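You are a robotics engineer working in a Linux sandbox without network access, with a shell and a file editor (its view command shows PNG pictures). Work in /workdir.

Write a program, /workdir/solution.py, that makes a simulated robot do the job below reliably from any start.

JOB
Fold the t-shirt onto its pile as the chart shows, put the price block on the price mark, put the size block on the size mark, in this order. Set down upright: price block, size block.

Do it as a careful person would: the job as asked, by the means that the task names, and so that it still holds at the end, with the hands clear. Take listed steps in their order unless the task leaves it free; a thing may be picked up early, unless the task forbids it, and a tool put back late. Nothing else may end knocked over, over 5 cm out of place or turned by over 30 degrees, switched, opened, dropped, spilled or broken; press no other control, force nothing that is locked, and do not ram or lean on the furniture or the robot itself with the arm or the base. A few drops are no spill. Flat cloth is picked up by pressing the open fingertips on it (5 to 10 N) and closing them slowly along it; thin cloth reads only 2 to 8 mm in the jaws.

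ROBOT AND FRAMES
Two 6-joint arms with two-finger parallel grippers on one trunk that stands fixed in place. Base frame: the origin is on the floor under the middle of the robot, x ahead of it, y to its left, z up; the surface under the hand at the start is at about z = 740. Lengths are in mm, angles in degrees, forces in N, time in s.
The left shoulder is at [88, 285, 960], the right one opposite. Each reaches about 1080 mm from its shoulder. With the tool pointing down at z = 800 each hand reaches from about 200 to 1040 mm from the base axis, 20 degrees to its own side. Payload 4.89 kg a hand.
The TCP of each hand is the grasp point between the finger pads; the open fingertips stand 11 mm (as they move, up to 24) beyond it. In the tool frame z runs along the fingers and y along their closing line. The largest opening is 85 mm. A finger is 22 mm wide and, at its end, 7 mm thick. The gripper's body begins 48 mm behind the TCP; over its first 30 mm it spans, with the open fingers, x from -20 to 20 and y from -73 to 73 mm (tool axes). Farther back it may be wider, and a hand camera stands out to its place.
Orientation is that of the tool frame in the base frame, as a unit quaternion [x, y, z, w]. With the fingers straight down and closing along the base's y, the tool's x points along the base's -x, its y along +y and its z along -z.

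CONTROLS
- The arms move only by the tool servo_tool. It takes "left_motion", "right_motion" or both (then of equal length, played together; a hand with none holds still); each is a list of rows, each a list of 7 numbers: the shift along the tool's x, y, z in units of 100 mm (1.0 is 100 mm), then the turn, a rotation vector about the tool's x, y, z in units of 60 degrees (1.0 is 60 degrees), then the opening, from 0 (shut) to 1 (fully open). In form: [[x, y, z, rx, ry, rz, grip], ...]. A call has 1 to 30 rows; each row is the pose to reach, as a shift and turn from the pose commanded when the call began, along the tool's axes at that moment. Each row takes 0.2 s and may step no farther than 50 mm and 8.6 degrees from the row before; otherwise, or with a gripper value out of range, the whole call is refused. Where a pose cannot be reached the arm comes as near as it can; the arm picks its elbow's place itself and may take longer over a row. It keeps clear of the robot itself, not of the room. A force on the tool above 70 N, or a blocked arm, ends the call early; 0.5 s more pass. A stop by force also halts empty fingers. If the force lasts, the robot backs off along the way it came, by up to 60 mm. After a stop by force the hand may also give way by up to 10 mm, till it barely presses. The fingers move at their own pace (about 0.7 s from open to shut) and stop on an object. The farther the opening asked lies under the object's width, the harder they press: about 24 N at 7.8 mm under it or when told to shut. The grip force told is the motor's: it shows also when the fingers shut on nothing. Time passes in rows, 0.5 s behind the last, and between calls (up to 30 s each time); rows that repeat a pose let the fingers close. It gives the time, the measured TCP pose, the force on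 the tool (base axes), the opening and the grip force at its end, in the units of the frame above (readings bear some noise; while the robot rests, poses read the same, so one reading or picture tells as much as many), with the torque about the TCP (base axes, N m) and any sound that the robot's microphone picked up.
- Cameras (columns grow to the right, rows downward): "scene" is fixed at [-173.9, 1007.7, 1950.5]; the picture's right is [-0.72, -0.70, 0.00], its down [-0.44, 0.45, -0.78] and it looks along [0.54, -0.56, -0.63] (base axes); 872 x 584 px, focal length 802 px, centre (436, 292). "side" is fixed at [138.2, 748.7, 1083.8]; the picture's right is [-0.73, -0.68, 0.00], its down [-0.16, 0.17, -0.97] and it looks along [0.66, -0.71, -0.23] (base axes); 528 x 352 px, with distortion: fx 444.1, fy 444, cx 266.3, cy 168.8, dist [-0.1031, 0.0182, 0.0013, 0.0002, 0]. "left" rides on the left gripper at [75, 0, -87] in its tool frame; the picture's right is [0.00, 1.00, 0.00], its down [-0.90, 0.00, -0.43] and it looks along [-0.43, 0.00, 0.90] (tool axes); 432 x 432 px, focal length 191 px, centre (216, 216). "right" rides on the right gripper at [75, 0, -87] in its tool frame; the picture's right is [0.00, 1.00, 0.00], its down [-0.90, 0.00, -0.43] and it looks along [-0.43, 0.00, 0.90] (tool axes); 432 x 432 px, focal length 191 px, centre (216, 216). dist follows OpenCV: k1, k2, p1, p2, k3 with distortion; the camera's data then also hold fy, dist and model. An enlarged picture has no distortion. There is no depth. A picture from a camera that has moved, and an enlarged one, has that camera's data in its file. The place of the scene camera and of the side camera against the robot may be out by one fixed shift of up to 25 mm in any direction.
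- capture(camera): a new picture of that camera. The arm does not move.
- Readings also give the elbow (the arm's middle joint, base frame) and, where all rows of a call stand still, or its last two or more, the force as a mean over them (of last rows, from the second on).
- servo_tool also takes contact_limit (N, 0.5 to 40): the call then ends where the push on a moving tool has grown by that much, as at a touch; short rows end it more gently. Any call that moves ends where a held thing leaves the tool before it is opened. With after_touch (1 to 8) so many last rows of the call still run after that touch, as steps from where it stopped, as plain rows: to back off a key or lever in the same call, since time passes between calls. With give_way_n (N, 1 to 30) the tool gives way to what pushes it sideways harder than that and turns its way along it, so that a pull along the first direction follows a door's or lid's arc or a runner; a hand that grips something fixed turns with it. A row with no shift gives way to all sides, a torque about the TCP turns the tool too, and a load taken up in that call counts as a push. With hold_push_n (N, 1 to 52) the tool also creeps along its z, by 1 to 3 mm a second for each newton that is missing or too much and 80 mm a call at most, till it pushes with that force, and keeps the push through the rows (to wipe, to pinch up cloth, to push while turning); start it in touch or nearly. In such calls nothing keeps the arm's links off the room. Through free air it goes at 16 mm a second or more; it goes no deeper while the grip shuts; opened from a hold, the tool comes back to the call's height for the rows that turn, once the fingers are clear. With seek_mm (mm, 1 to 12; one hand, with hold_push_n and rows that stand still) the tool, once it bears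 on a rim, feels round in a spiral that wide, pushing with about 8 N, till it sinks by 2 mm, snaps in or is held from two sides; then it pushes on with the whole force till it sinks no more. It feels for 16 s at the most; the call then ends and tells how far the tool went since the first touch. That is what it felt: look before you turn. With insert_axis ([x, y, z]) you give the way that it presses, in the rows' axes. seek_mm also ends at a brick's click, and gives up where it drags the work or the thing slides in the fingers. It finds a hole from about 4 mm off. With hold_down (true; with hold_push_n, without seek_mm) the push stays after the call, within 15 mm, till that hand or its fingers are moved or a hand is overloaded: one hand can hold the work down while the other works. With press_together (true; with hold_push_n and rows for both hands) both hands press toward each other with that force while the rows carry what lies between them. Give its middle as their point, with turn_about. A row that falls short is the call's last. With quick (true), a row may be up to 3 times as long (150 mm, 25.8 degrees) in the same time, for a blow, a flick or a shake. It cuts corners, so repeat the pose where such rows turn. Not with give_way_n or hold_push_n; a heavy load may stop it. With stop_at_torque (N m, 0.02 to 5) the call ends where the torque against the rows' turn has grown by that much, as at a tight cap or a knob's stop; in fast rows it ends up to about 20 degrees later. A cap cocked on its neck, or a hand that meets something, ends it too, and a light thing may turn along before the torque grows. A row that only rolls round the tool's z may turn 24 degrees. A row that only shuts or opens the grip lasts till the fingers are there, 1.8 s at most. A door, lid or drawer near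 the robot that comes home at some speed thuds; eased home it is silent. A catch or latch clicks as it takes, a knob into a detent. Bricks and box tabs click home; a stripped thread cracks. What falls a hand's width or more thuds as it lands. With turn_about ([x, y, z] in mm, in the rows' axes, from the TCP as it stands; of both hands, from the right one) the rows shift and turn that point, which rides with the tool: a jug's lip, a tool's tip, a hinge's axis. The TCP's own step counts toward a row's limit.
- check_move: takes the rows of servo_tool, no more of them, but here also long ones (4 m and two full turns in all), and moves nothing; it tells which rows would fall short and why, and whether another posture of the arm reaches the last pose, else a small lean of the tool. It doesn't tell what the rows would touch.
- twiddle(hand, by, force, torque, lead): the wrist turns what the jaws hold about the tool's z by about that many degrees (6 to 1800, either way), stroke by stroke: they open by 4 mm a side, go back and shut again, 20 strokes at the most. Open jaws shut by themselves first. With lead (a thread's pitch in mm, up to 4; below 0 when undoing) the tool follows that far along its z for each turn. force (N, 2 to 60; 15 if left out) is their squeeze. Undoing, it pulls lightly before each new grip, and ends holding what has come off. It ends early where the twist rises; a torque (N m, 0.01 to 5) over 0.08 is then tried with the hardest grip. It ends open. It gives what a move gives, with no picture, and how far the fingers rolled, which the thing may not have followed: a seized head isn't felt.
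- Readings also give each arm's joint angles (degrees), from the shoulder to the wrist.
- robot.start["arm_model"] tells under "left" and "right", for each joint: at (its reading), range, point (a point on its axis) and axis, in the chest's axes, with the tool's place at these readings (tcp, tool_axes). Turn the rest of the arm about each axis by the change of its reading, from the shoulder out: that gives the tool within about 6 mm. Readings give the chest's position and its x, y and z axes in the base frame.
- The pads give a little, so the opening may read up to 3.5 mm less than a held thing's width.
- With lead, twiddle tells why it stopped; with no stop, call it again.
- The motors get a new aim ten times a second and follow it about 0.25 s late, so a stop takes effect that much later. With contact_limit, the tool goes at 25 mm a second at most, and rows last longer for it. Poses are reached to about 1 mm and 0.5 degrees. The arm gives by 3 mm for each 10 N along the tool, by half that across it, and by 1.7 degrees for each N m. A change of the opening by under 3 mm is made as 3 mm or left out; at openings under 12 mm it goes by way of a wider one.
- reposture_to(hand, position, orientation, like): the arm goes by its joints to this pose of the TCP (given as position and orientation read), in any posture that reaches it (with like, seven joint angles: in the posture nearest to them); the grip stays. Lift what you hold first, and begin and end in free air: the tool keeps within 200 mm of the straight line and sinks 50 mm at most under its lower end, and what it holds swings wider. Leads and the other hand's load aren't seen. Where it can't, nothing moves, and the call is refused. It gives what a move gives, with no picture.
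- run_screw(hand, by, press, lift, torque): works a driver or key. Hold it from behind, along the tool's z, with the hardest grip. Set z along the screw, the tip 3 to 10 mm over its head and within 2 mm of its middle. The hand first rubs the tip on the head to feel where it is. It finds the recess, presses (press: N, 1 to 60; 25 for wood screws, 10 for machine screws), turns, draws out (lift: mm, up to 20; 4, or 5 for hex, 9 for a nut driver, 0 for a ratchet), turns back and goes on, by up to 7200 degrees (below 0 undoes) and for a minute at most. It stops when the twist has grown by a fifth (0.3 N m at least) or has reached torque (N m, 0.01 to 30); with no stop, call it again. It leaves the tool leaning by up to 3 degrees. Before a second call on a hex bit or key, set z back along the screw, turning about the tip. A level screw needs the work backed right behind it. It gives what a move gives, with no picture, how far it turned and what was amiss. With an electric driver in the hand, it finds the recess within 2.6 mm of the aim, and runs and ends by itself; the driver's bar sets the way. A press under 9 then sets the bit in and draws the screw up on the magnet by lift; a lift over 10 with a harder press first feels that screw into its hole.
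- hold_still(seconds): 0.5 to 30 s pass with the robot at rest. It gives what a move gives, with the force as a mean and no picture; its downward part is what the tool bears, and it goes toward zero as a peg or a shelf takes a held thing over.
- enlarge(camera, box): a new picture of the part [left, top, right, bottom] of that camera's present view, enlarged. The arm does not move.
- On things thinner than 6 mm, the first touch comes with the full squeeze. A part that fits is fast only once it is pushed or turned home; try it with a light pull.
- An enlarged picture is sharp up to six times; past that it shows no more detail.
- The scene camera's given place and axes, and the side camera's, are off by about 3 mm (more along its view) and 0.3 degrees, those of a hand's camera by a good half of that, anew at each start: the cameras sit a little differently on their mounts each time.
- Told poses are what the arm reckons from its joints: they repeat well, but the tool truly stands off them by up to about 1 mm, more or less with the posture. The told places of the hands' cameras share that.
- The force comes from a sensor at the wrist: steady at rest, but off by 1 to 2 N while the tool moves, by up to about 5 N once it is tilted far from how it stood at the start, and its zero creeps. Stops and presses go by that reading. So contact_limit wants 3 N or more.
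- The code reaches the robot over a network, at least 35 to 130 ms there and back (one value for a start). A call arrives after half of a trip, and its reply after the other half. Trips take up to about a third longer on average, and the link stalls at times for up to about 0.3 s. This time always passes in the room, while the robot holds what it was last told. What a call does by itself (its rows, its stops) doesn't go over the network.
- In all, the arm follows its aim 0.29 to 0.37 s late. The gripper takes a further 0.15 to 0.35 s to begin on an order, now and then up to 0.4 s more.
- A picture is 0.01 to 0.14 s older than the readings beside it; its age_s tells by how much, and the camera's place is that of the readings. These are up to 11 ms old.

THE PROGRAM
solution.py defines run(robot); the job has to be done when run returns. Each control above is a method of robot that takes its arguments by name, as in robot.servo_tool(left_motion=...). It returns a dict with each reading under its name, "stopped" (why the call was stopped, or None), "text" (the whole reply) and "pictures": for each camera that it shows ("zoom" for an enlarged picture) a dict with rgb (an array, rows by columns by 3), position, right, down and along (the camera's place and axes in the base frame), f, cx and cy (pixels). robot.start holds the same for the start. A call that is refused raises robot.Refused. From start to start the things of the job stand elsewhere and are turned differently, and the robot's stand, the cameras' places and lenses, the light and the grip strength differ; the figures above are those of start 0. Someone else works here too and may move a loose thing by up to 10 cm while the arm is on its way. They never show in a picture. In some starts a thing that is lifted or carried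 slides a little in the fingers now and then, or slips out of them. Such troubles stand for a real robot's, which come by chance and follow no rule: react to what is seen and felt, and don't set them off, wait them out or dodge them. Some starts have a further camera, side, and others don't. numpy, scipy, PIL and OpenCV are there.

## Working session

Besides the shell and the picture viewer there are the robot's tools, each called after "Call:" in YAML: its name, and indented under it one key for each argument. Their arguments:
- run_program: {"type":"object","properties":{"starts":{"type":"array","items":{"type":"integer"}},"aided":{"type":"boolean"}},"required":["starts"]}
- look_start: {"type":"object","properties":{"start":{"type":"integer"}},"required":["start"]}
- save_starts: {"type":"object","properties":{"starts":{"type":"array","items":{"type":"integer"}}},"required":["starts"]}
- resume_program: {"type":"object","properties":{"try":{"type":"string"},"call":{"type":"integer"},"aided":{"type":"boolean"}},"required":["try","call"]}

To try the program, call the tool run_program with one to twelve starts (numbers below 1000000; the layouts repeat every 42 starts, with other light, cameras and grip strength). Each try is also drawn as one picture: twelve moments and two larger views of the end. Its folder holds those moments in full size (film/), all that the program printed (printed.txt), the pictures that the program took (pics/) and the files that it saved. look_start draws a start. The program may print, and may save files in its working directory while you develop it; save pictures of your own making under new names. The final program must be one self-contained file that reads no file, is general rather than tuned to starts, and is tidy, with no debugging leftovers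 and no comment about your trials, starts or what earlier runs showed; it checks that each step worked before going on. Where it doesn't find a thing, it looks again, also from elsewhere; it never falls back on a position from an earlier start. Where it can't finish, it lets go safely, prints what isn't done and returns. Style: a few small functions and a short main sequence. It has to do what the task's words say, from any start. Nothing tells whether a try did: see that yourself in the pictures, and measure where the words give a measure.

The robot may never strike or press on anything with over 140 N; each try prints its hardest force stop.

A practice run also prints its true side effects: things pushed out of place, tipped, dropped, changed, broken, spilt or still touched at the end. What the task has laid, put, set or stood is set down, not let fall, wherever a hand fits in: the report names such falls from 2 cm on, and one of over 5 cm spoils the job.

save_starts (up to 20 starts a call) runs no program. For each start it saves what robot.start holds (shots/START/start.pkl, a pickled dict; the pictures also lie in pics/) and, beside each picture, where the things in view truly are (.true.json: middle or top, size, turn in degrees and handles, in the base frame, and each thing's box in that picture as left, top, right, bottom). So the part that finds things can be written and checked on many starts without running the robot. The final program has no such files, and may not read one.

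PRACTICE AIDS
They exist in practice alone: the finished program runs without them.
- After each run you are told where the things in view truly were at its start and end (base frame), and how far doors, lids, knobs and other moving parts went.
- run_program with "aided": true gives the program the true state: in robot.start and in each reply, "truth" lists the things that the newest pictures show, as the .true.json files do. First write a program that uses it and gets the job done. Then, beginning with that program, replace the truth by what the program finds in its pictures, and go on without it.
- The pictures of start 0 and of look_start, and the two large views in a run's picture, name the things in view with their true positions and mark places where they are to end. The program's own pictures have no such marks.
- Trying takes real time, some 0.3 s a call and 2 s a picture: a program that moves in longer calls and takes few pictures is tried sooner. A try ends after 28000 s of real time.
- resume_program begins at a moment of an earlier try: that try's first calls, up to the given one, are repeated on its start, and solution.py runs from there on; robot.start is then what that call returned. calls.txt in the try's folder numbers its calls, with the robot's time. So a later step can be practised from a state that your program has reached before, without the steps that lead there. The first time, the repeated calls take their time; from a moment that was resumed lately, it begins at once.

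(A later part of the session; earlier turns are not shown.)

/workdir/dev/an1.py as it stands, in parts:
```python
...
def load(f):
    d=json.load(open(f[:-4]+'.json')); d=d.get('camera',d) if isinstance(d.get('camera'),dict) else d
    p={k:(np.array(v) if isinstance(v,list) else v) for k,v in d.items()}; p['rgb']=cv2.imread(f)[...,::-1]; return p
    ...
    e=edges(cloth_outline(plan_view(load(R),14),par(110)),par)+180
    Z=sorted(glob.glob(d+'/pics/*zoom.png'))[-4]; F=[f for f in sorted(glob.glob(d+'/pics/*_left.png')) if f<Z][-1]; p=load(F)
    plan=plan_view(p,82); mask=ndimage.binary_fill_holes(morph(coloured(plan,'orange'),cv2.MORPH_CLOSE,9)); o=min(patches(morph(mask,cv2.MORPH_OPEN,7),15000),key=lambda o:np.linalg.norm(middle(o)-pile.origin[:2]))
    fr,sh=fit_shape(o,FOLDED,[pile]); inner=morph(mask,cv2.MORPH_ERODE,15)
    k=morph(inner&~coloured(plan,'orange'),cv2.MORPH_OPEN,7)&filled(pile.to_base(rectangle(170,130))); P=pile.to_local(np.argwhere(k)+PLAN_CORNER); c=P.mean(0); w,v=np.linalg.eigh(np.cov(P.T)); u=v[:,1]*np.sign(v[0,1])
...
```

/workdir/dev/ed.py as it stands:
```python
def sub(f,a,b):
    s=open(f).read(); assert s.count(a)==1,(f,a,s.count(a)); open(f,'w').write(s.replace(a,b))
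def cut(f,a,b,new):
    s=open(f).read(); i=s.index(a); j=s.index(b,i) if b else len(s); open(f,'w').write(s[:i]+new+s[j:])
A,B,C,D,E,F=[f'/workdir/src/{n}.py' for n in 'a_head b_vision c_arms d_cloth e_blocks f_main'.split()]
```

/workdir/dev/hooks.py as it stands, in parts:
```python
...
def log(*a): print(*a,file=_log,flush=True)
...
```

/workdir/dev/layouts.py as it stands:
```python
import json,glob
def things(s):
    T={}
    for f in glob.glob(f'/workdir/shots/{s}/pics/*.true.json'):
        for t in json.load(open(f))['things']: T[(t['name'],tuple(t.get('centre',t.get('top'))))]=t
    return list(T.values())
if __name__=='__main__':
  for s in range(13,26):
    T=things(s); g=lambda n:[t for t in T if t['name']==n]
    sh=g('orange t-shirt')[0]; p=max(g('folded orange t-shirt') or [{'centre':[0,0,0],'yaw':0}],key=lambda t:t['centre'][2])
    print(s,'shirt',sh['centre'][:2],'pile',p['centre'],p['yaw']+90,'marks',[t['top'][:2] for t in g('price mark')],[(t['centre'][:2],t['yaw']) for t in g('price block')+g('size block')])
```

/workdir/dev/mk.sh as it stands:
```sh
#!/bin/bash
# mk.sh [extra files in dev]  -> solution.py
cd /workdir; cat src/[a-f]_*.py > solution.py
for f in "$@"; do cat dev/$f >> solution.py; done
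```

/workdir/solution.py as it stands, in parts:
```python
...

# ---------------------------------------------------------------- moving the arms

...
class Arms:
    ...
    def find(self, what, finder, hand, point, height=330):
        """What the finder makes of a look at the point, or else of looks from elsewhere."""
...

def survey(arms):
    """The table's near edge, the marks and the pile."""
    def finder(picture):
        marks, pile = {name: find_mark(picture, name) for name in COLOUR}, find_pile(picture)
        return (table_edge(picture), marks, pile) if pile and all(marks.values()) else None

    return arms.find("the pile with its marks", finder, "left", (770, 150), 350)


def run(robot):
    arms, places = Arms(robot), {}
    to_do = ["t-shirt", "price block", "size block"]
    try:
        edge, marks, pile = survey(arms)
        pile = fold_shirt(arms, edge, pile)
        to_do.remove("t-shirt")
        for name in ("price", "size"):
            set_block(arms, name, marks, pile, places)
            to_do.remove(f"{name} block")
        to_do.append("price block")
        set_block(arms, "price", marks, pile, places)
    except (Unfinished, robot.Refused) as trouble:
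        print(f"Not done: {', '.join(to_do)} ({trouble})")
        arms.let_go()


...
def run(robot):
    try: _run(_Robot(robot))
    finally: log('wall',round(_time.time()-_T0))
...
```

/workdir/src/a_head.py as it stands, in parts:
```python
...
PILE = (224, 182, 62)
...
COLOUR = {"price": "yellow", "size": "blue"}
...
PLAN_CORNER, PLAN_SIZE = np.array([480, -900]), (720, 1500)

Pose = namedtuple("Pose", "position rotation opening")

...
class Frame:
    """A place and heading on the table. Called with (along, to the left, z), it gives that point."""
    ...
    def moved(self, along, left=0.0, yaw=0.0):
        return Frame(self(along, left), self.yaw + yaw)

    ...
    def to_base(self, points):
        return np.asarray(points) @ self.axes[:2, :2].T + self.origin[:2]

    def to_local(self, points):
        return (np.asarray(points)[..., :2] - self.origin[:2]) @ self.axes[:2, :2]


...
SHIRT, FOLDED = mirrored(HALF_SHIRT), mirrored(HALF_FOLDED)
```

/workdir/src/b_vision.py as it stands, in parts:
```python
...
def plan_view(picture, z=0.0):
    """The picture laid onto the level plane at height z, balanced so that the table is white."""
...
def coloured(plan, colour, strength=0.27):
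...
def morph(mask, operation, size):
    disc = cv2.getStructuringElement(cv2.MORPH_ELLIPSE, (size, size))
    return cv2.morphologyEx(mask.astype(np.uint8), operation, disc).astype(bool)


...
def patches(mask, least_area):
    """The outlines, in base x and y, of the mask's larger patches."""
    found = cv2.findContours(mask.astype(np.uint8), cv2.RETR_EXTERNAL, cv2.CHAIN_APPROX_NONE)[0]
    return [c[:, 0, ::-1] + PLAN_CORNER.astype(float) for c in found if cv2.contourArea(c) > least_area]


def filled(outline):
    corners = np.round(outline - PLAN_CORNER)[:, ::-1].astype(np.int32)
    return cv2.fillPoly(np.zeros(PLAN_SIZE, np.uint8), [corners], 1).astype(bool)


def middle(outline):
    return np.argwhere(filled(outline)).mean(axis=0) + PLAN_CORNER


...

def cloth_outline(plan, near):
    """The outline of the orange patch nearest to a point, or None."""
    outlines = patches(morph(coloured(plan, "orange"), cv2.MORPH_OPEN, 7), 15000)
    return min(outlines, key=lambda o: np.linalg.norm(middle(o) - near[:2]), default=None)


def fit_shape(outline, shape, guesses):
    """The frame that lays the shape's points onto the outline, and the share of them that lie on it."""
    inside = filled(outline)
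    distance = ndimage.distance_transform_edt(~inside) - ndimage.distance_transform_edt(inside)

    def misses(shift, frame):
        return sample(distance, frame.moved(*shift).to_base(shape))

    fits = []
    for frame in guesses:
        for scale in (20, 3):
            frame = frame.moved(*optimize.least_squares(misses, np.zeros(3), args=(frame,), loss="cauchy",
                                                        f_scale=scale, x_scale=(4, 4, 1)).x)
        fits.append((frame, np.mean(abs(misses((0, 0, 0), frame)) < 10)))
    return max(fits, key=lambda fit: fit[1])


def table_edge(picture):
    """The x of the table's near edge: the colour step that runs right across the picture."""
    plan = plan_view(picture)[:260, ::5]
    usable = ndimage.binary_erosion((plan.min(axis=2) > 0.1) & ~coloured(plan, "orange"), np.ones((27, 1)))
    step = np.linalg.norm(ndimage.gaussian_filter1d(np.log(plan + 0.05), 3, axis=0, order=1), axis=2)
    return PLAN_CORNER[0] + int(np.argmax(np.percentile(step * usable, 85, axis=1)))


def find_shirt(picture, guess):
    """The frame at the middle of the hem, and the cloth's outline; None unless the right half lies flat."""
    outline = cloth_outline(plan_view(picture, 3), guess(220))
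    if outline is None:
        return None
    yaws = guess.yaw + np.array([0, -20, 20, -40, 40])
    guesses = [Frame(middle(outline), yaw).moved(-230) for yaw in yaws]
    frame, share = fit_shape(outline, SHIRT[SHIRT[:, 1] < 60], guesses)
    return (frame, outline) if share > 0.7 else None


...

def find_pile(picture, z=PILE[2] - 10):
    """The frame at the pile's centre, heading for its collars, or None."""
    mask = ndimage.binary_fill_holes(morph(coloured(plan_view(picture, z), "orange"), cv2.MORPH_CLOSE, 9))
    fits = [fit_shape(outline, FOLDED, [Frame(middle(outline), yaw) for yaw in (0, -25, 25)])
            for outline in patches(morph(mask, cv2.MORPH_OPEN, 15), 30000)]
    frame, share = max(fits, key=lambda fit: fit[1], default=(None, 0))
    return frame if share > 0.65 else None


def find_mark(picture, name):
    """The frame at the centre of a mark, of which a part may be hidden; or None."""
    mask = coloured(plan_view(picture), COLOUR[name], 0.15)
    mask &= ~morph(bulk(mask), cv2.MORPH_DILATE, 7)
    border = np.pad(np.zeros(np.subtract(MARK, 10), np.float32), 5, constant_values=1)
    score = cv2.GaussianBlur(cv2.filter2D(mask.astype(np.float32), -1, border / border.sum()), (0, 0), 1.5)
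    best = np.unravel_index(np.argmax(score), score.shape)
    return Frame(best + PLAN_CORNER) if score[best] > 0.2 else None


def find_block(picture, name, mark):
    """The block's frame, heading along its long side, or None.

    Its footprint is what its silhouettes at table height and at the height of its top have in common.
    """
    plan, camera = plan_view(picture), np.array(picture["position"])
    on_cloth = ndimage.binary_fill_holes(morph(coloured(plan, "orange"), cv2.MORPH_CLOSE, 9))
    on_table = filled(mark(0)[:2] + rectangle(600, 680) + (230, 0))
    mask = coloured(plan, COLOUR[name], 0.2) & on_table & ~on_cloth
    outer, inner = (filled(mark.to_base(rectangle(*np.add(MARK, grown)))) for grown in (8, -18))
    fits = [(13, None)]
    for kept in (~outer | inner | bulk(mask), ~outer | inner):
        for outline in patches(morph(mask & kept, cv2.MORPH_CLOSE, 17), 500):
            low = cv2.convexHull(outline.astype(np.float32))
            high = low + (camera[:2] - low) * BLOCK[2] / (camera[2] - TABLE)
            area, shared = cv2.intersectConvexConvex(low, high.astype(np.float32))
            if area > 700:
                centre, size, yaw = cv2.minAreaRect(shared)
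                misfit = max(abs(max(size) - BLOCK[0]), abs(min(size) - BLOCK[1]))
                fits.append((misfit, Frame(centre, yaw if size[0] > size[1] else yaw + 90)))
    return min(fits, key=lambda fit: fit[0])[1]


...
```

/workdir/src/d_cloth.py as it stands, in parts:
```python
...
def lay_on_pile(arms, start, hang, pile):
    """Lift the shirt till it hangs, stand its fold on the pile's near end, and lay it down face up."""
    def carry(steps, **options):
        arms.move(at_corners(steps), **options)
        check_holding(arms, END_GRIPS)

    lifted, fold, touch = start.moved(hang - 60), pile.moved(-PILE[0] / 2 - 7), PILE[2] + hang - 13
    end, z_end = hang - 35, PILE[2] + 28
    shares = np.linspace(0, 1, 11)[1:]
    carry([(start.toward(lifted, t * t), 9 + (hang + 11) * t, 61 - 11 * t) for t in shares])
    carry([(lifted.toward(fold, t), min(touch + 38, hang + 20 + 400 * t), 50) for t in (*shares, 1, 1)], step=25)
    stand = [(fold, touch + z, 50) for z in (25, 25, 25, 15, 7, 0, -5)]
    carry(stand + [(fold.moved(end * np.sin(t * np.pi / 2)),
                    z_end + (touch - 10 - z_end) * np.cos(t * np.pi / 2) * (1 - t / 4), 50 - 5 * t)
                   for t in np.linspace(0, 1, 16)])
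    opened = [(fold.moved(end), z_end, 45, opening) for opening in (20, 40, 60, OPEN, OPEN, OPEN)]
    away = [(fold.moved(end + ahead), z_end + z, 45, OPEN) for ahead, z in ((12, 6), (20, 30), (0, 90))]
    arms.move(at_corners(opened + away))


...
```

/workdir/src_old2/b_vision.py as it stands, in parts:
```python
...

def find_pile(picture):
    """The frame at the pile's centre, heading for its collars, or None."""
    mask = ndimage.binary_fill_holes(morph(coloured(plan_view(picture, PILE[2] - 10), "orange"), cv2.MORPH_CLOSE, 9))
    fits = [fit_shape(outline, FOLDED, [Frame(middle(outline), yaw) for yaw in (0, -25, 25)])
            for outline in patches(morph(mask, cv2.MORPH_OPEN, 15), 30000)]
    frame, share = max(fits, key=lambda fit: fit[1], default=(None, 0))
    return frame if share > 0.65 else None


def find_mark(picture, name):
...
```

```bash
cd /workdir; cat > dev/pe.py <<'EOF'
import re,glob,sys,numpy as np
from layouts import things
EX={4:(880,131,-86),13:(856,72,-113),24:(852,165,-86)}
for d in sorted(glob.glob(sys.argv[1])):
    n=int(d.split('start')[-1])%42
    P=[t for t in things(n) if t['name'].startswith('folded') and t['centre'][2]>785]
    if P: T=(*P[0]['centre'][:2],P[0]['yaw'])
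    elif n in EX: T=EX[n]
    else: continue
    a=np.radians(T[2]+90); R=np.array([[np.cos(a),np.sin(a)],[-np.sin(a),np.cos(a)]])
    m=re.findall(r'find_pile F\(([-\d]+),([-\d]+),([-\d.]+)\)',open(d+'/log.txt').read())
    print(d[-12:],T,[((R@(np.array(v[:2],float)-T[:2])).round().astype(int).tolist(),round(float(v[2])-T[2]-90,1)) for v in m[:2]])
EOF
cd dev; python3 pe.py '../runs/045*'; python3 pe.py '../runs/034*'
```

```text
045_start127 (847.0, 211.0, -86.0) [([-2, 1], 0.3), ([1, 0], 0.9)]
045_start128 (878.0, 70.0, -89.0) [([-2, 3], 0.4), ([-2, 3], 0.2)]
045_start129 (827.0, 129.0, -86.0) [([-2, -2], 0.1), ([1, -2], 0.1)]
045_start130 (880.0, 131.0, -86.0) [([-6, 1], 0.4), ([-3, 2], -0.2)]
045_start131 (806.0, 144.0, -109.0) [([-1, 0], 0.8), ([0, -1], 1.1)]
045_start132 (860.0, 139.0, -80.0) [([-6, 2], 0.0), ([-3, 2], -0.2)]
045_start134 (801.0, 129.0, -64.0) [([0, 0], -0.3), ([1, -2], 0.0)]
045_start135 (892.0, 118.0, -83.0) [([-10, 0], 0.6), ([-8, 0], 0.4)]
045_start137 (807.0, 197.0, -83.0) [([0, 2], 1.0), ([1, 2], 1.2)]
045_start139 (856, 72, -113) [([-3, 0], 1.7), ([-3, 0], 1.5)]
045_start145 (805.0, 109.0, -90.0) [([1, 2], 0.7), ([2, 1], 0.9)]
045_start149 (833.0, 136.0, -75.0) [([-4, 2], 0.5), ([-2, 1], 0.3)]
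/034_start42 (790.0, 176.0, -79.0) [([-2, 1], 0.8), ([-1, 1], 0.8)]
/034_start43 (847.0, 211.0, -86.0) [([-5, 2], 0.3), ([-1, 5], 0.1)]
/034_start49 (854.0, 158.0, -99.0) [([-3, 0], 0.4), ([0, 0], 0.8)]
/034_start52 (761.0, 161.0, -93.0) [([0, -1], 0.6), ([0, -1], 0.6)]
/034_start54 (795.0, 112.0, -84.0) [([0, 0], 0.1), ([1, -1], 0.7)]
/034_start56 (773.0, 166.0, -96.0) [([0, -2], 1.1), ([1, -2], 1.3)]
/034_start57 (837.0, 165.0, -75.0) [([-2, 0], 0.3), ([1, 0], 0.2)]
/034_start59 (766.0, 144.0, -68.0) [([1, 0], 0.8), ([1, 0], 0.8)]
/034_start60 (768.0, 84.0, -89.0) [([1, 1], 0.2), ([1, 0], 0.6)]
/034_start62 (811.0, 144.0, -88.0) [([-2, -2], -0.3), ([-2, -1], -0.9)]
/034_start63 (763.0, 127.0, -104.0) [([1, -1], 0.1), ([2, 0], 0.1)]
/034_start64 (802.0, 150.0, -78.0) [([-3, 3], -0.5), ([-1, 3], -0.5)]
```

```bash
cd /workdir; ls runs/045_start135/pics/*.png | xargs -n1 basename | tr '\n' ' '; grep -nE "capture|enlarge" runs/045_start135/log.txt | head -30 | tr '\n' ' '; sed -n 1,5p runs/045_start135/calls.txt | cut -c1-200
```

```text
000_left.png 000_right.png 000_scene.png 000_side.png 003_left.png 007_right.png 017_right.png 029_right.png 030_zoom.png 040_right.png 052_right.png 053_zoom.png 054_right.png 063_right.png 064_zoom.png 073_right.png 079_right.png 081_right.png 082_zoom.png 090_right.png 091_zoom.png 095_left.png 108_left.png 110_zoom.png 114_zoom.png 116_zoom.png 119_zoom.png 121_left.png 124_left.png 134_left.png 136_left.png 138_left.png 146_left.png 149_left.png 160_left.png 162_left.png 4:[3] capture left 12:[6] capture right 21:[13] capture right 32:[22] capture right 34:[23] enlarge right 43:[30] capture right 54:[39] capture right 56:[40] enlarge right 59:[41] capture right 68:[48] capture right 70:[49] enlarge right 78:[56] capture right 85:[61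] capture right 89:[63] capture right 91:[64] enlarge right 98:[70] capture right 100:[71] enlarge right 104:[74] capture left 116:[84] capture left 119:[86] enlarge left 122:[89] enlarge left 124:[91] enlarge left 127:[94] enlarge left 130:[96] capture left 136:[98] capture left 147:[107] capture left 152:[109] capture left 158:[111] capture left 167:[118] capture left 174:[120] capture left 1 2.3 s servo_tool
2 4.3 s servo_tool
3 4.4 s capture
4 7.0 s servo_tool
5 9.1 s servo_tool
```

```bash
cd /workdir/dev; cat > pe2.py <<'EOF'
import re,glob,sys
from an1 import *
from layouts import things
EX={4:(880,131,-86),13:(856,72,-113),24:(852,165,-86)}
def fp(picture,zs):
    mask=np.logical_and.reduce([ndimage.binary_fill_holes(morph(coloured(plan_view(picture, z), "orange"), cv2.MORPH_CLOSE, 9)) for z in zs])
    fits = [fit_shape(outline, FOLDED, [Frame(middle(outline), yaw) for yaw in (0, -25, 25)]) for outline in patches(morph(mask, cv2.MORPH_OPEN, 15), 25000)]
    return max(fits, key=lambda fit: fit[1], default=(None, 0))
V=[(52,),(45,),(55,35),(55,25),(55,10)]; R=[]
for d in sorted(glob.glob('../runs/045*')+glob.glob('../runs/034*')):
    n=int(d.split('start')[-1])%42
    P=[t for t in things(n) if t['name'].startswith('folded') and t['centre'][2]>785]
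    T=(*P[0]['centre'][:2],P[0]['yaw']) if P else EX.get(n)
    if T is None: continue
    T=Frame(T[:2],T[2]+90); p=load(sorted(glob.glob(d+'/pics/*_left.png'))[2])
    r=[(lambda f:[*T.to_local(f[0].origin),f[0].yaw-T.yaw,f[1]])(fp(p,zs)) for zs in V]; R.append(r)
    print(d[-12:],T.origin[:2],(p['position']-T.origin).round(),[np.round(x[:2]).astype(int).tolist() for x in r])
R=np.array(R); print(R.mean(0).round(2),R.std(0).round(2),R[...,3].min(0),sep='\n')
EOF
python3 pe2.py
```

```text
/034_start42 [790. 176.] [-50.  11. 415.] [[-1, 1], [0, 1], [-1, 1], [-1, 1], [-1, 1]]
/034_start43 [847. 211.] [-95.  17. 417.] [[0, 2], [1, 1], [-1, 2], [-1, 2], [-1, 2]]
/034_start49 [854. 158.] [-117.   18.  415.] [[0, -1], [2, -1], [-1, -1], [0, -1], [-1, 0]]
/034_start52 [761. 161.] [-46.  -3. 416.] [[0, -1], [0, -1], [-1, -1], [-1, -1], [-1, -1]]
/034_start54 [795. 112.] [-76.  17. 417.] [[0, -1], [2, -1], [0, -1], [0, -1], [0, -1]]
/034_start56 [773. 166.] [-44.  -5. 415.] [[1, -1], [2, -1], [-1, -1], [-1, -1], [-1, -1]]
/034_start57 [837. 165.] [-97.  25. 416.] [[1, 0], [2, -1], [0, 1], [0, 1], [0, 1]]
/034_start59 [766. 144.] [-46.  15. 416.] [[1, -1], [2, -1], [1, -1], [1, -1], [1, -1]]
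/034_start60 [768.  84.] [-64.  12. 416.] [[1, 0], [2, 0], [1, 0], [1, 1], [1, 0]]
/034_start62 [811. 144.] [-81.  11. 417.] [[-1, -1], [0, -2], [-4, -1], [-4, -1], [-4, -1]]
/034_start63 [763. 127.] [-48.  -9. 416.] [[2, 0], [3, 0], [0, 0], [2, 0], [2, 0]]
/034_start64 [802. 150.] [-167.   70.  466.] [[-3, 3], [-1, 1], [-3, 3], [-4, 3], [-3, 2]]
045_start127 [847. 211.] [-95.  17. 417.] [[1, 0], [2, -1], [1, 0], [1, 0], [1, 0]]
045_start128 [878.  70.] [-243.  151.  467.] [[-17, -76], [-13, -81], [-14, -88], [-10, -97], [-4, -109]]
045_start129 [827. 129.] [-99.  21. 416.] [[0, -2], [2, -2], [0, -2], [0, -2], [0, -2]]
045_start130 [880. 131.] [-147.   37.  417.] [[-3, 2], [-1, 1], [-3, 2], [-1, 2], [-2, 2]]
045_start131 [806. 144.] [-80.  -1. 415.] [[1, -1], [2, 0], [0, -1], [0, -1], [0, -1]]
045_start132 [860. 139.] [-124.   31.  418.] [[-2, 2], [-1, 2], [-3, 3], [-3, 3], [-3, 3]]
045_start134 [801. 129.] [-72.  24. 417.] [[1, -2], [2, -2], [0, -1], [0, -1], [0, -1]]
045_start135 [892. 118.] [-161.   41.  415.] [[-8, 0], [-5, -1], [-8, 1], [-8, 1], [-7, 1]]
045_start137 [807. 197.] [-60.  12. 416.] [[2, 2], [2, 1], [2, 2], [2, 2], [1, 2]]
045_start139 [856.  72.] [-148.   29.  416.] [[-3, 0], [0, 1], [-4, 0], [-4, 0], [-3, -1]]
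045_start145 [805. 109.] [-84.  18. 416.] [[2, 1], [3, 1], [2, 1], [2, 1], [2, 1]]
045_start149 [833. 136.] [-101.   28.  417.] [[-1, 1], [0, 0], [-2, 1], [-2, 1], [-2, 1]]
[[-1.12 -3.03  0.4   0.97]
 [ 0.3  -3.64  0.51  0.97]
 [-1.67 -3.35  0.36  0.97]
 [-1.3  -3.75  0.33  0.97]
 [-1.06 -4.22  0.29  0.97]]
[[ 3.99 15.27  0.7   0.13]
 [ 3.24 16.27  0.61  0.13]
 [ 3.38 17.75  0.66  0.13]
 [ 2.79 19.47  0.75  0.13]
 [ 2.13 21.83  0.81  0.11]]
[0.36898396 0.37433155 0.36363636 0.35828877 0.42245989]
```

```bash
cd /workdir; grep -E ">" runs/045_start128/log.txt | head -12;  grep -E ">" runs/034_start64/log.txt | head -12; python3 - <<'EOF'
import cv2,numpy as np,glob
a=[cv2.resize(cv2.imread(sorted(glob.glob(d+'/pics/*_left.png'))[1]),None,fx=1.6,fy=1.6) for d in('runs/045_start128','runs/034_start64')]
cv2.imwrite('dev/t.png',np.hstack(a))
EOF
```

```text
  > find_mark F(650,143,0.0)
  > find_mark F(650,48,0.0)
  > find_pile None
  > find_mark F(649,143,0.0)
  > find_mark F(650,48,0.0)
  > find_pile None
  > find_mark F(649,142,0.0)
  > find_mark F(649,48,0.0)
  > find_pile F(876,73,1.4)
  > table_edge 589
  > find_shirt (F(636,-301,-0.3) ..)
  > find_shirt (F(594,-398,0.1) ..)
  > find_mark F(648,190,0.0)
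  > find_mark F(648,95,0.0)
  > find_pile None
  > find_mark F(648,190,0.0)
  > find_mark F(648,96,0.0)
  > find_pile F(799,152,11.5)
  > table_edge 585
  > find_shirt (F(621,-297,-4.2) ..)
  > find_shirt (F(590,-396,-0.3) ..)
  > find_shirt (F(587,-393,1.2) ..)
  > find_shirt (F(760,-127,-72.5) ..)
  > find_shirt None
```

View /workdir/dev/t.png

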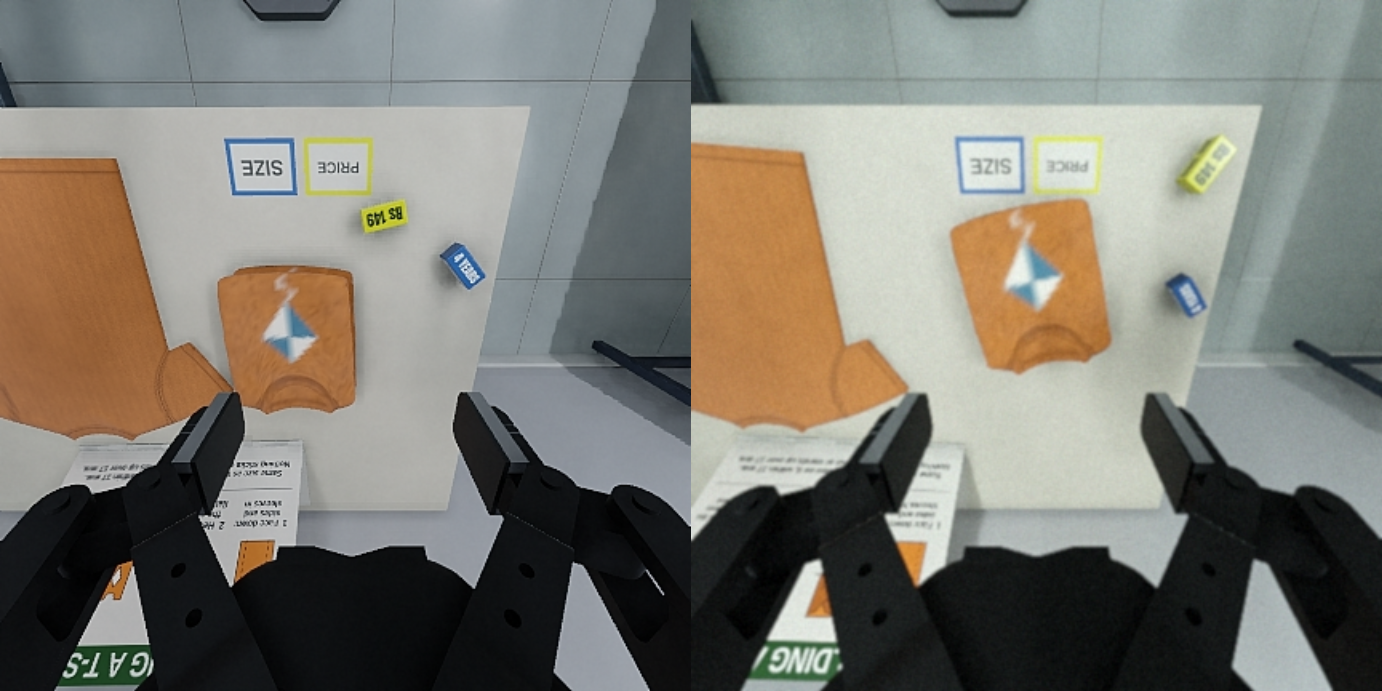

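```bash
cd /workdir/dev; cat > pe3.py <<'EOF'
from an1 import *
T=[]
for d in('../runs/045_start128','../runs/034_start64'):
    p=load(sorted(glob.glob(d+'/pics/*_left.png'))[1]); plan=plan_view(p,52); c=coloured(plan,'orange')
    mask = ndimage.binary_fill_holes(morph(c, cv2.MORPH_CLOSE, 9))
    print([(len(o),fit_shape(o, FOLDED, [Frame(middle(o), yaw) for yaw in (0, -25, 25)])[1]) for o in patches(morph(mask, cv2.MORPH_OPEN, 15), 3000)])
    T.append((c*127+mask*127).astype(np.uint8)[100:650,600:1250])
cv2.imwrite('t.png',np.hstack(T))
EOF
python3 pe3.py
```

```text
[(1876, np.float64(0.3689839572192513))]
[(946, np.float64(1.0)), (1131, np.float64(0.4117647058823529))]
```

View /workdir/dev/t.png

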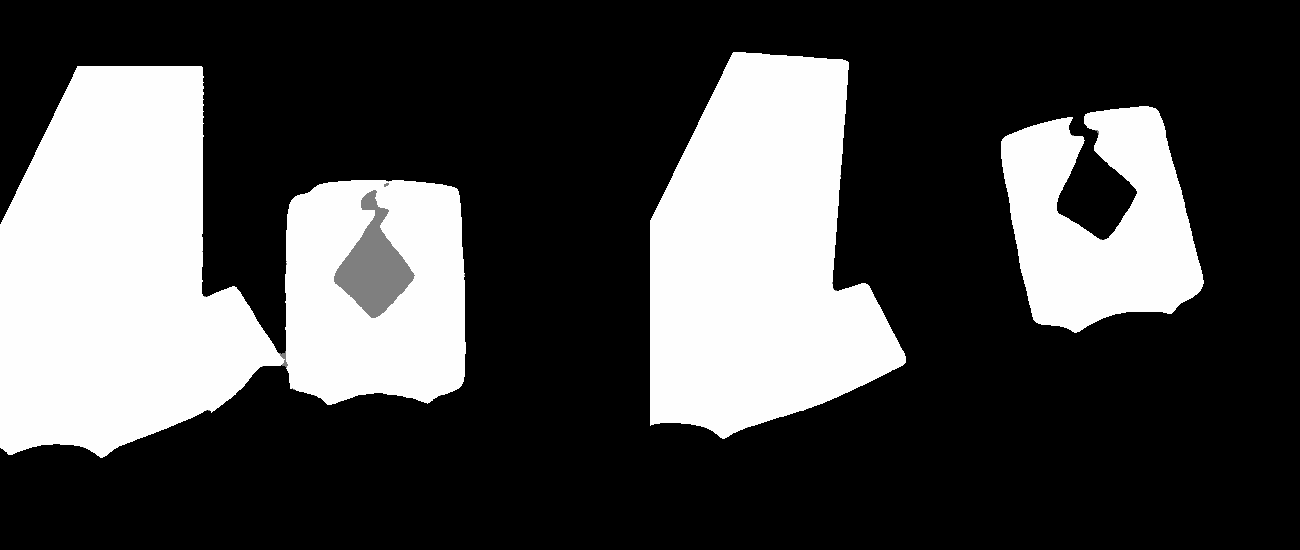

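```bash
cd /workdir/dev; python3 - <<'EOF'
from ed import *
cut(B,'def fit_shape(','    distance = ','''def fit_shape(inside, shape, guesses):
    """The frame that lays the shape's points onto the rim of a mask, and the share of them that lie on it."""
''')
sub(B,'    return max(fits, key=lambda fit: fit[1])\n','    return max(fits, key=lambda fit: fit[1], default=(None, 0))\n')
sub(B,'fit_shape(outline, SHIRT[','fit_shape(filled(outline), SHIRT[')
cut(B,'def find_pile(','def find_mark(','''def find_pile(picture):
    """The frame at the pile's centre, heading for its collars, or None."""
    mask = cloth_mask(plan_view(picture, PILE[2] - 16))
    cores = patches(morph(mask, cv2.MORPH_OPEN, 71), 25000)
    frame, share = fit_shape(mask, FOLDED, [Frame(middle(core), yaw) for core in cores for yaw in (0, -25, 25)])
    return frame if share > 0.65 else None


''')
sub(B,'def cloth_outline(','''def cloth_mask(plan):
    """Where orange cloth lies, its print included."""
    return ndimage.binary_fill_holes(morph(coloured(plan, "orange"), cv2.MORPH_CLOSE, 21))


def cloth_outline(''')
sub(B,'''    on_cloth = ndimage.binary_fill_holes(morph(coloured(plan, "orange"), cv2.MORPH_CLOSE, 9))
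''','')
sub(B,'& ~on_cloth','& ~cloth_mask(plan)')
sub('an1.py','fit_shape(o,FOLDED','fit_shape(filled(o),FOLDED')
EOF
cat > pe2.py <<'EOF'
import re,glob,sys,time,pickle
from an1 import *
from layouts import things
EX={4:(880,131,-86),13:(856,72,-113),24:(852,165,-86)}
R=[]
for d in sorted(glob.glob('../runs/045*')+glob.glob('../runs/034*')+glob.glob('../runs/03[123]*')):
    n=int(d.split('start')[-1])%42
    P=[t for t in things(n) if t['name'].startswith('folded') and t['centre'][2]>785]
    T=(*P[0]['centre'][:2],P[0]['yaw']) if P else EX.get(n)
    if T is None: continue
    T=Frame(T[:2],T[2]+90); out=[]
    for f in sorted(glob.glob(d+'/pics/*_left.png'))[1:3]:
        t=time.time(); r=find_pile(load(f)); t=time.time()-t
        out.append(None if r is None else (*T.to_local(r.origin).round().astype(int).tolist(),round(r.yaw-T.yaw,1)))
    print(d[-12:],T.origin[:2],out,round(t,1))
EOF
python3 pe2.py; cat tv4.py | head -40
```

```text
/031_start10 [761. 161.] [(1, -1, 0.5), (1, -2, 0.1)] 0.3
/031_start19 [805. 109.] [(1, 2, 0.6), (1, 2, 0.9)] 0.3
/031_start25 [796.   1.] [None, None] 0.3
s/031_start3 [827. 129.] [(1, -2, 0.3), (3, -2, 0.5)] 0.3
s/031_start4 [880. 131.] [(1, 0, 0.6), (1, 0, 0.6)] 0.3
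s/031_start6 [860. 139.] [(-2, 0, 0.2), (0, 0, -0.1)] 0.3
/032_start11 [807. 197.] [(1, -1, 1.2), (1, -2, 1.3)] 0.2
/032_start13 [856.  72.] [(-5, 1, 1.3), (-3, 1, 1.0)] 0.3
/032_start17 [766. 144.] [(-1, -3, 0.9), (-1, -3, 1.0)] 0.3
/032_start19 [805. 109.] [(1, 2, 0.7), (1, 2, 1.0)] 0.3
s/032_start2 [878.  70.] [(2, 2, -1.0), None] 0.3
/032_start21 [763. 127.] [(-3, 2, 0.4), (-5, 1, -0.5)] 0.3
/032_start25 [796.   1.] [None, None] 0.3
s/032_start5 [806. 144.] [(1, -1, 0.6), (1, -1, 0.8)] 0.3
s/032_start8 [801. 129.] [(1, 1, 0.2), (1, 0, 0.4)] 0.3
s/032_start9 [892. 118.] [(-1, -1, 1.1), (0, 0, 0.9)] 0.3
s/033_start5 [806. 144.] [(-23, 11, 83.1), (22, 7, 84.6)] 0.3
/034_start42 [790. 176.] [(-1, 1, 0.5), (-1, 1, 0.5)] 0.3
/034_start43 [847. 211.] [(-1, 3, 0.5), (1, 2, 0.9)] 0.2
/034_start49 [854. 158.] [(1, 0, 0.6), (1, -1, 0.8)] 0.2
/034_start52 [761. 161.] [(0, -1, 0.6), (0, -1, 0.5)] 0.3
/034_start54 [795. 112.] [(2, -1, 0.5), (1, -1, 0.5)] 0.3
/034_start56 [773. 166.] [(2, -1, 1.2), (2, -1, 1.3)] 0.2
/034_start57 [837. 165.] [(0, -1, 0.7), (2, -1, 0.4)] 0.2
/034_start59 [766. 144.] [(2, -1, 0.9), (2, -1, 1.0)] 0.3
/034_start60 [768.  84.] [(2, 2, -0.5), (2, 0, 0.4)] 0.3
/034_start62 [811. 144.] [(-1, -2, -0.1), (0, -2, -0.1)] 0.3
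/034_start63 [763. 127.] [(3, -1, 0.8), (3, 0, 0.6)] 0.3
/034_start64 [802. 150.] [(2, -1, 0.4), (-1, 1, -0.2)] 0.3
045_start127 [847. 211.] [(2, 1, 0.5), (2, -1, 0.6)] 0.2
045_start128 [878.  70.] [(2, 3, 0.4), None] 0.3
045_start129 [827. 129.] [(0, -3, 0.3), (1, -2, 0.2)] 0.3
045_start130 [880. 131.] [(-2, 1, 0.4), (-1, 1, 0.3)] 0.3
045_start131 [806. 144.] [(1, 0, 0.6), (2, -1, 1.0)] 0.3
045_start132 [860. 139.] [(-3, 2, 0.4), (-1, 2, -0.2)] 0.2
045_start134 [801. 129.] [(1, -2, -0.1), (2, -2, 0.1)] 0.3
045_start135 [892. 118.] [(-6, 0, 0.7), (-6, 0, 0.9)] 0.2
045_start137 [807. 197.] [(2, 2, 1.0), (2, 1, 1.1)] 0.2
045_start139 [856.  72.] [(1, -1, 1.7), (-1, 0, 1.3)] 0.3
045_start145 [805. 109.] [(3, 1, 0.8), (3, 1, 0.9)] 0.3
045_start149 [833. 136.] [(-1, 1, 0.5), (-1, 0, 0.8)] 0.3
from an1 import *
# block finder on every left picture of the block phase: compare old and new
go={}; exec(''.join(open(f'/workdir/src_old2/{f}.py').read() for f in('a_head','b_vision')),go)
for d in sorted(glob.glob(sys.argv[1])):
    log=open(d+'/log.txt').read(); m=re.findall(r'find_mark F\(([-\d]+),([-\d]+)',log)[:2]; marks={k:Frame([float(v) for v in x]) for k,x in zip(COLOUR,m)}
    Z=sorted(glob.glob(d+'/pics/*zoom.png'))[-1]; out=[]
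    m=re.findall(r'pile fold end F\(([-\d]+),([-\d]+),([-\d.]+)\)',log); pile=Frame([float(v) for v in m[0][:2]],float(m[0][2])).moved(112)
    L=sorted(glob.glob(d+'/pics/*_left.png')); laid=pile.to_local(cloth_outline(plan_view(load([f for f in L if f<Z][-1]),82),pile.origin))
    for f in [f for f in L if f>Z]:
        p=load(f)
        for k in marks:
            a,b=go['find_block'](p,k,marks[k]),find_block(p,k,marks[k]); s=lambda F:None if F is None else (*F.origin[:2].round().astype(int).tolist(),round(F.yaw))
            if (a is None)!=(b is None) or a and np.linalg.norm(a.origin-b.origin)>2.5: out.append(f'{f[-12:-9]}{k[0]} {s(a)}->{s(b)}')
    print(d.split('start')[-1],'miss',np.r_[laid.min(0)-FOLDED.min(0),laid.max(0)-FOLDED.max(0)].round(),*out)
```

```bash
cd /workdir/dev; cat > pe3.py <<'EOF'
from an1 import *
T=[]
for d,i in(('031_start25',1),('032_start25',2),('032_start2',2),('045_start128',2),('033_start5',1)):
    p=load(sorted(glob.glob('../runs/'+d+'/pics/*_left.png'))[i]); plan=plan_view(p,46); mask=cloth_mask(plan)
    cores = patches(morph(mask, cv2.MORPH_OPEN, 71), 25000)
    fr,sh=fit_shape(mask, FOLDED, [Frame(middle(core), yaw) for core in cores for yaw in (0, -25, 25)])
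    print(d,p['position'],len(cores),[cv2.contourArea(c.astype(np.float32)) for c in cores],sh)
    t=(np.clip(plan*.8,0,1)*255).astype(np.uint8)[...,::-1].copy()
    for c in cores: cv2.polylines(t,[(c-PLAN_CORNER)[:,::-1].astype(np.int32)],True,(0,255,0),1)
    if fr: cv2.polylines(t,[(fr.to_base(FOLDED)-PLAN_CORNER)[:,::-1].astype(np.int32)],True,(255,0,0),1)
    T.append(t[100:600,680:1200])
T.append(T[0]*0)
cv2.imwrite('t.png',np.vstack([np.hstack(T[:3]),np.hstack(T[3:])]))
EOF
python3 pe3.py
```

```text
031_start25 [ 685.1  149.1 1176.3] 1 [96442.5] 0.4919786096256685
032_start25 [ 634.   220.2 1207.1] 1 [94507.0] 0.5080213903743316
032_start2 [ 634.3  221.4 1206.9] 2 [36727.5, 82943.0] 0.6256684491978609
045_start128 [ 634.7  220.7 1207.3] 2 [35420.0, 84522.0] 0.6363636363636364
033_start5 [ 724.   144.7 1185.7] 1 [42528.0] 0.6844919786096256
```

View /workdir/dev/t.png

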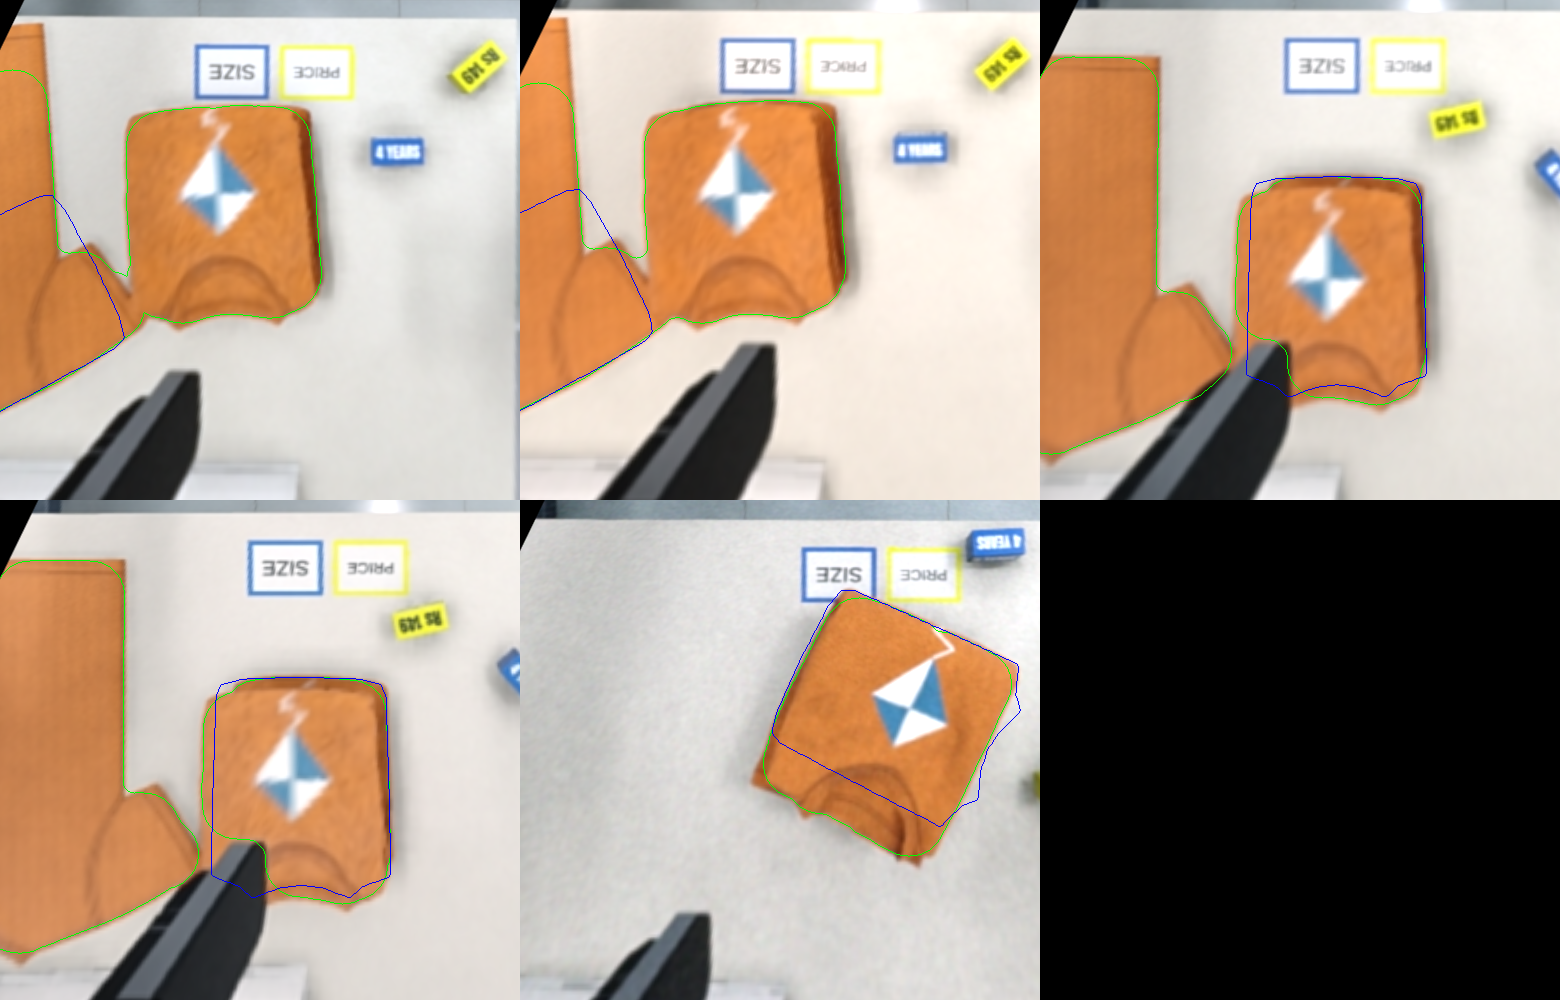

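```bash
cd /workdir/dev; python3 - <<'EOF'
from ed import *
sub(B,'patches(morph(mask, cv2.MORPH_OPEN, 71), 25000)','patches(ndimage.distance_transform_edt(mask) > 60, 2000)')
cut(F,'def survey(','def run(','''def survey(arms):
    """The table's near edge, the marks and the pile."""
    def finder(picture):
        marks = {name: find_mark(picture, name) for name in COLOUR}
        return (table_edge(picture), marks) if all(marks.values()) else None

    edge, marks = arms.find("the pair of marks", finder, "left", (770, 150), 350)
    return edge, marks, arms.find("the pile", find_pile, "left", marks["size"](200, 30))


''')
EOF
python3 pe2.py | grep -E "start2 |start25|128|135|start21"; rm -rf ../src_old2; mkdir ../src_old2; python3 - <<'EOF'
s=open('/workdir/runs/045_start127/solution.py').read()
open('/workdir/src_old2/a_head.py','w').write(s[:s.index('# ---------------------------------------------------------------- moving the arms')]); open('/workdir/src_old2/b_vision.py','w').write('')
EOF
python3 tv4.py '../runs/045*'; python3 tv4.py '../runs/034*'
```

```text
/031_start25 [796.   1.] [(1, 7, -1.0), (-2, 12, -0.5)] 0.2
s/032_start2 [878.  70.] [(2, 2, -1.0), None] 0.2
/032_start21 [763. 127.] [(-3, 2, 0.4), (-5, 1, -0.5)] 0.2
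/032_start25 [796.   1.] [(1, 7, -0.7), (-2, 2, 2.4)] 0.2
045_start128 [878.  70.] [(2, 3, 0.4), None] 0.2
045_start135 [892. 118.] [(-6, 0, 0.7), (-6, 0, 0.9)] 0.2
127 miss [ 2. -1.  6.  0.]
128 miss [-4.  1.  9.  4.]
129 miss [ 2. -1.  9.  6.]
130 miss [-0.  1.  4.  4.]
131 miss [ 1. -2.  2.  1.]
132 miss [1. 2. 6. 7.]
134 miss [7. 0. 5. 1.]
135 miss [-2.  1. -2.  3.]
137 miss [5. 0. 6. 6.]
139 miss [-5.  1.  5.  5.]
145 miss [ 3. -1.  2.  4.]
149 miss [ 3. -5.  1.  6.]
42 miss [ 9.  5. 22. 47.]
43 miss [ 4.  4. -7. 12.]
49 miss [ -3.  -5. -11.  -4.]
52 miss [ 4. -6. -5.  1.]
54 miss [ -4. -16.   1.   8.]
56 miss [-1. -4. -9.  3.]
57 miss [5. 1. 0. 1.]
59 miss [ 9. -3.  2. -1.]
60 miss [-4. -3. -9.  7.]
62 miss [  0.   1. -11.  -3.]
63 miss [ 7. -6. -5. -3.]
64 miss [ 5. -0. -7.  1.]
```

```bash
cd /workdir/dev; python3 - <<'EOF'
from ed import *
sub(D,'pile.moved(-PILE[0] / 2 - 7)','pile.moved(-PILE[0] / 2 - 11)')
sub(D,'hang - 35, PILE[2] + 28','hang - 39, PILE[2] + 28')
EOF
LIM=32 python3 fake2.py $(seq 0 25) 2>&1 | cut -c1-200 | grep -v "^start" | head -20; ./mk.sh hooks.py
```

```text
(no output)
```

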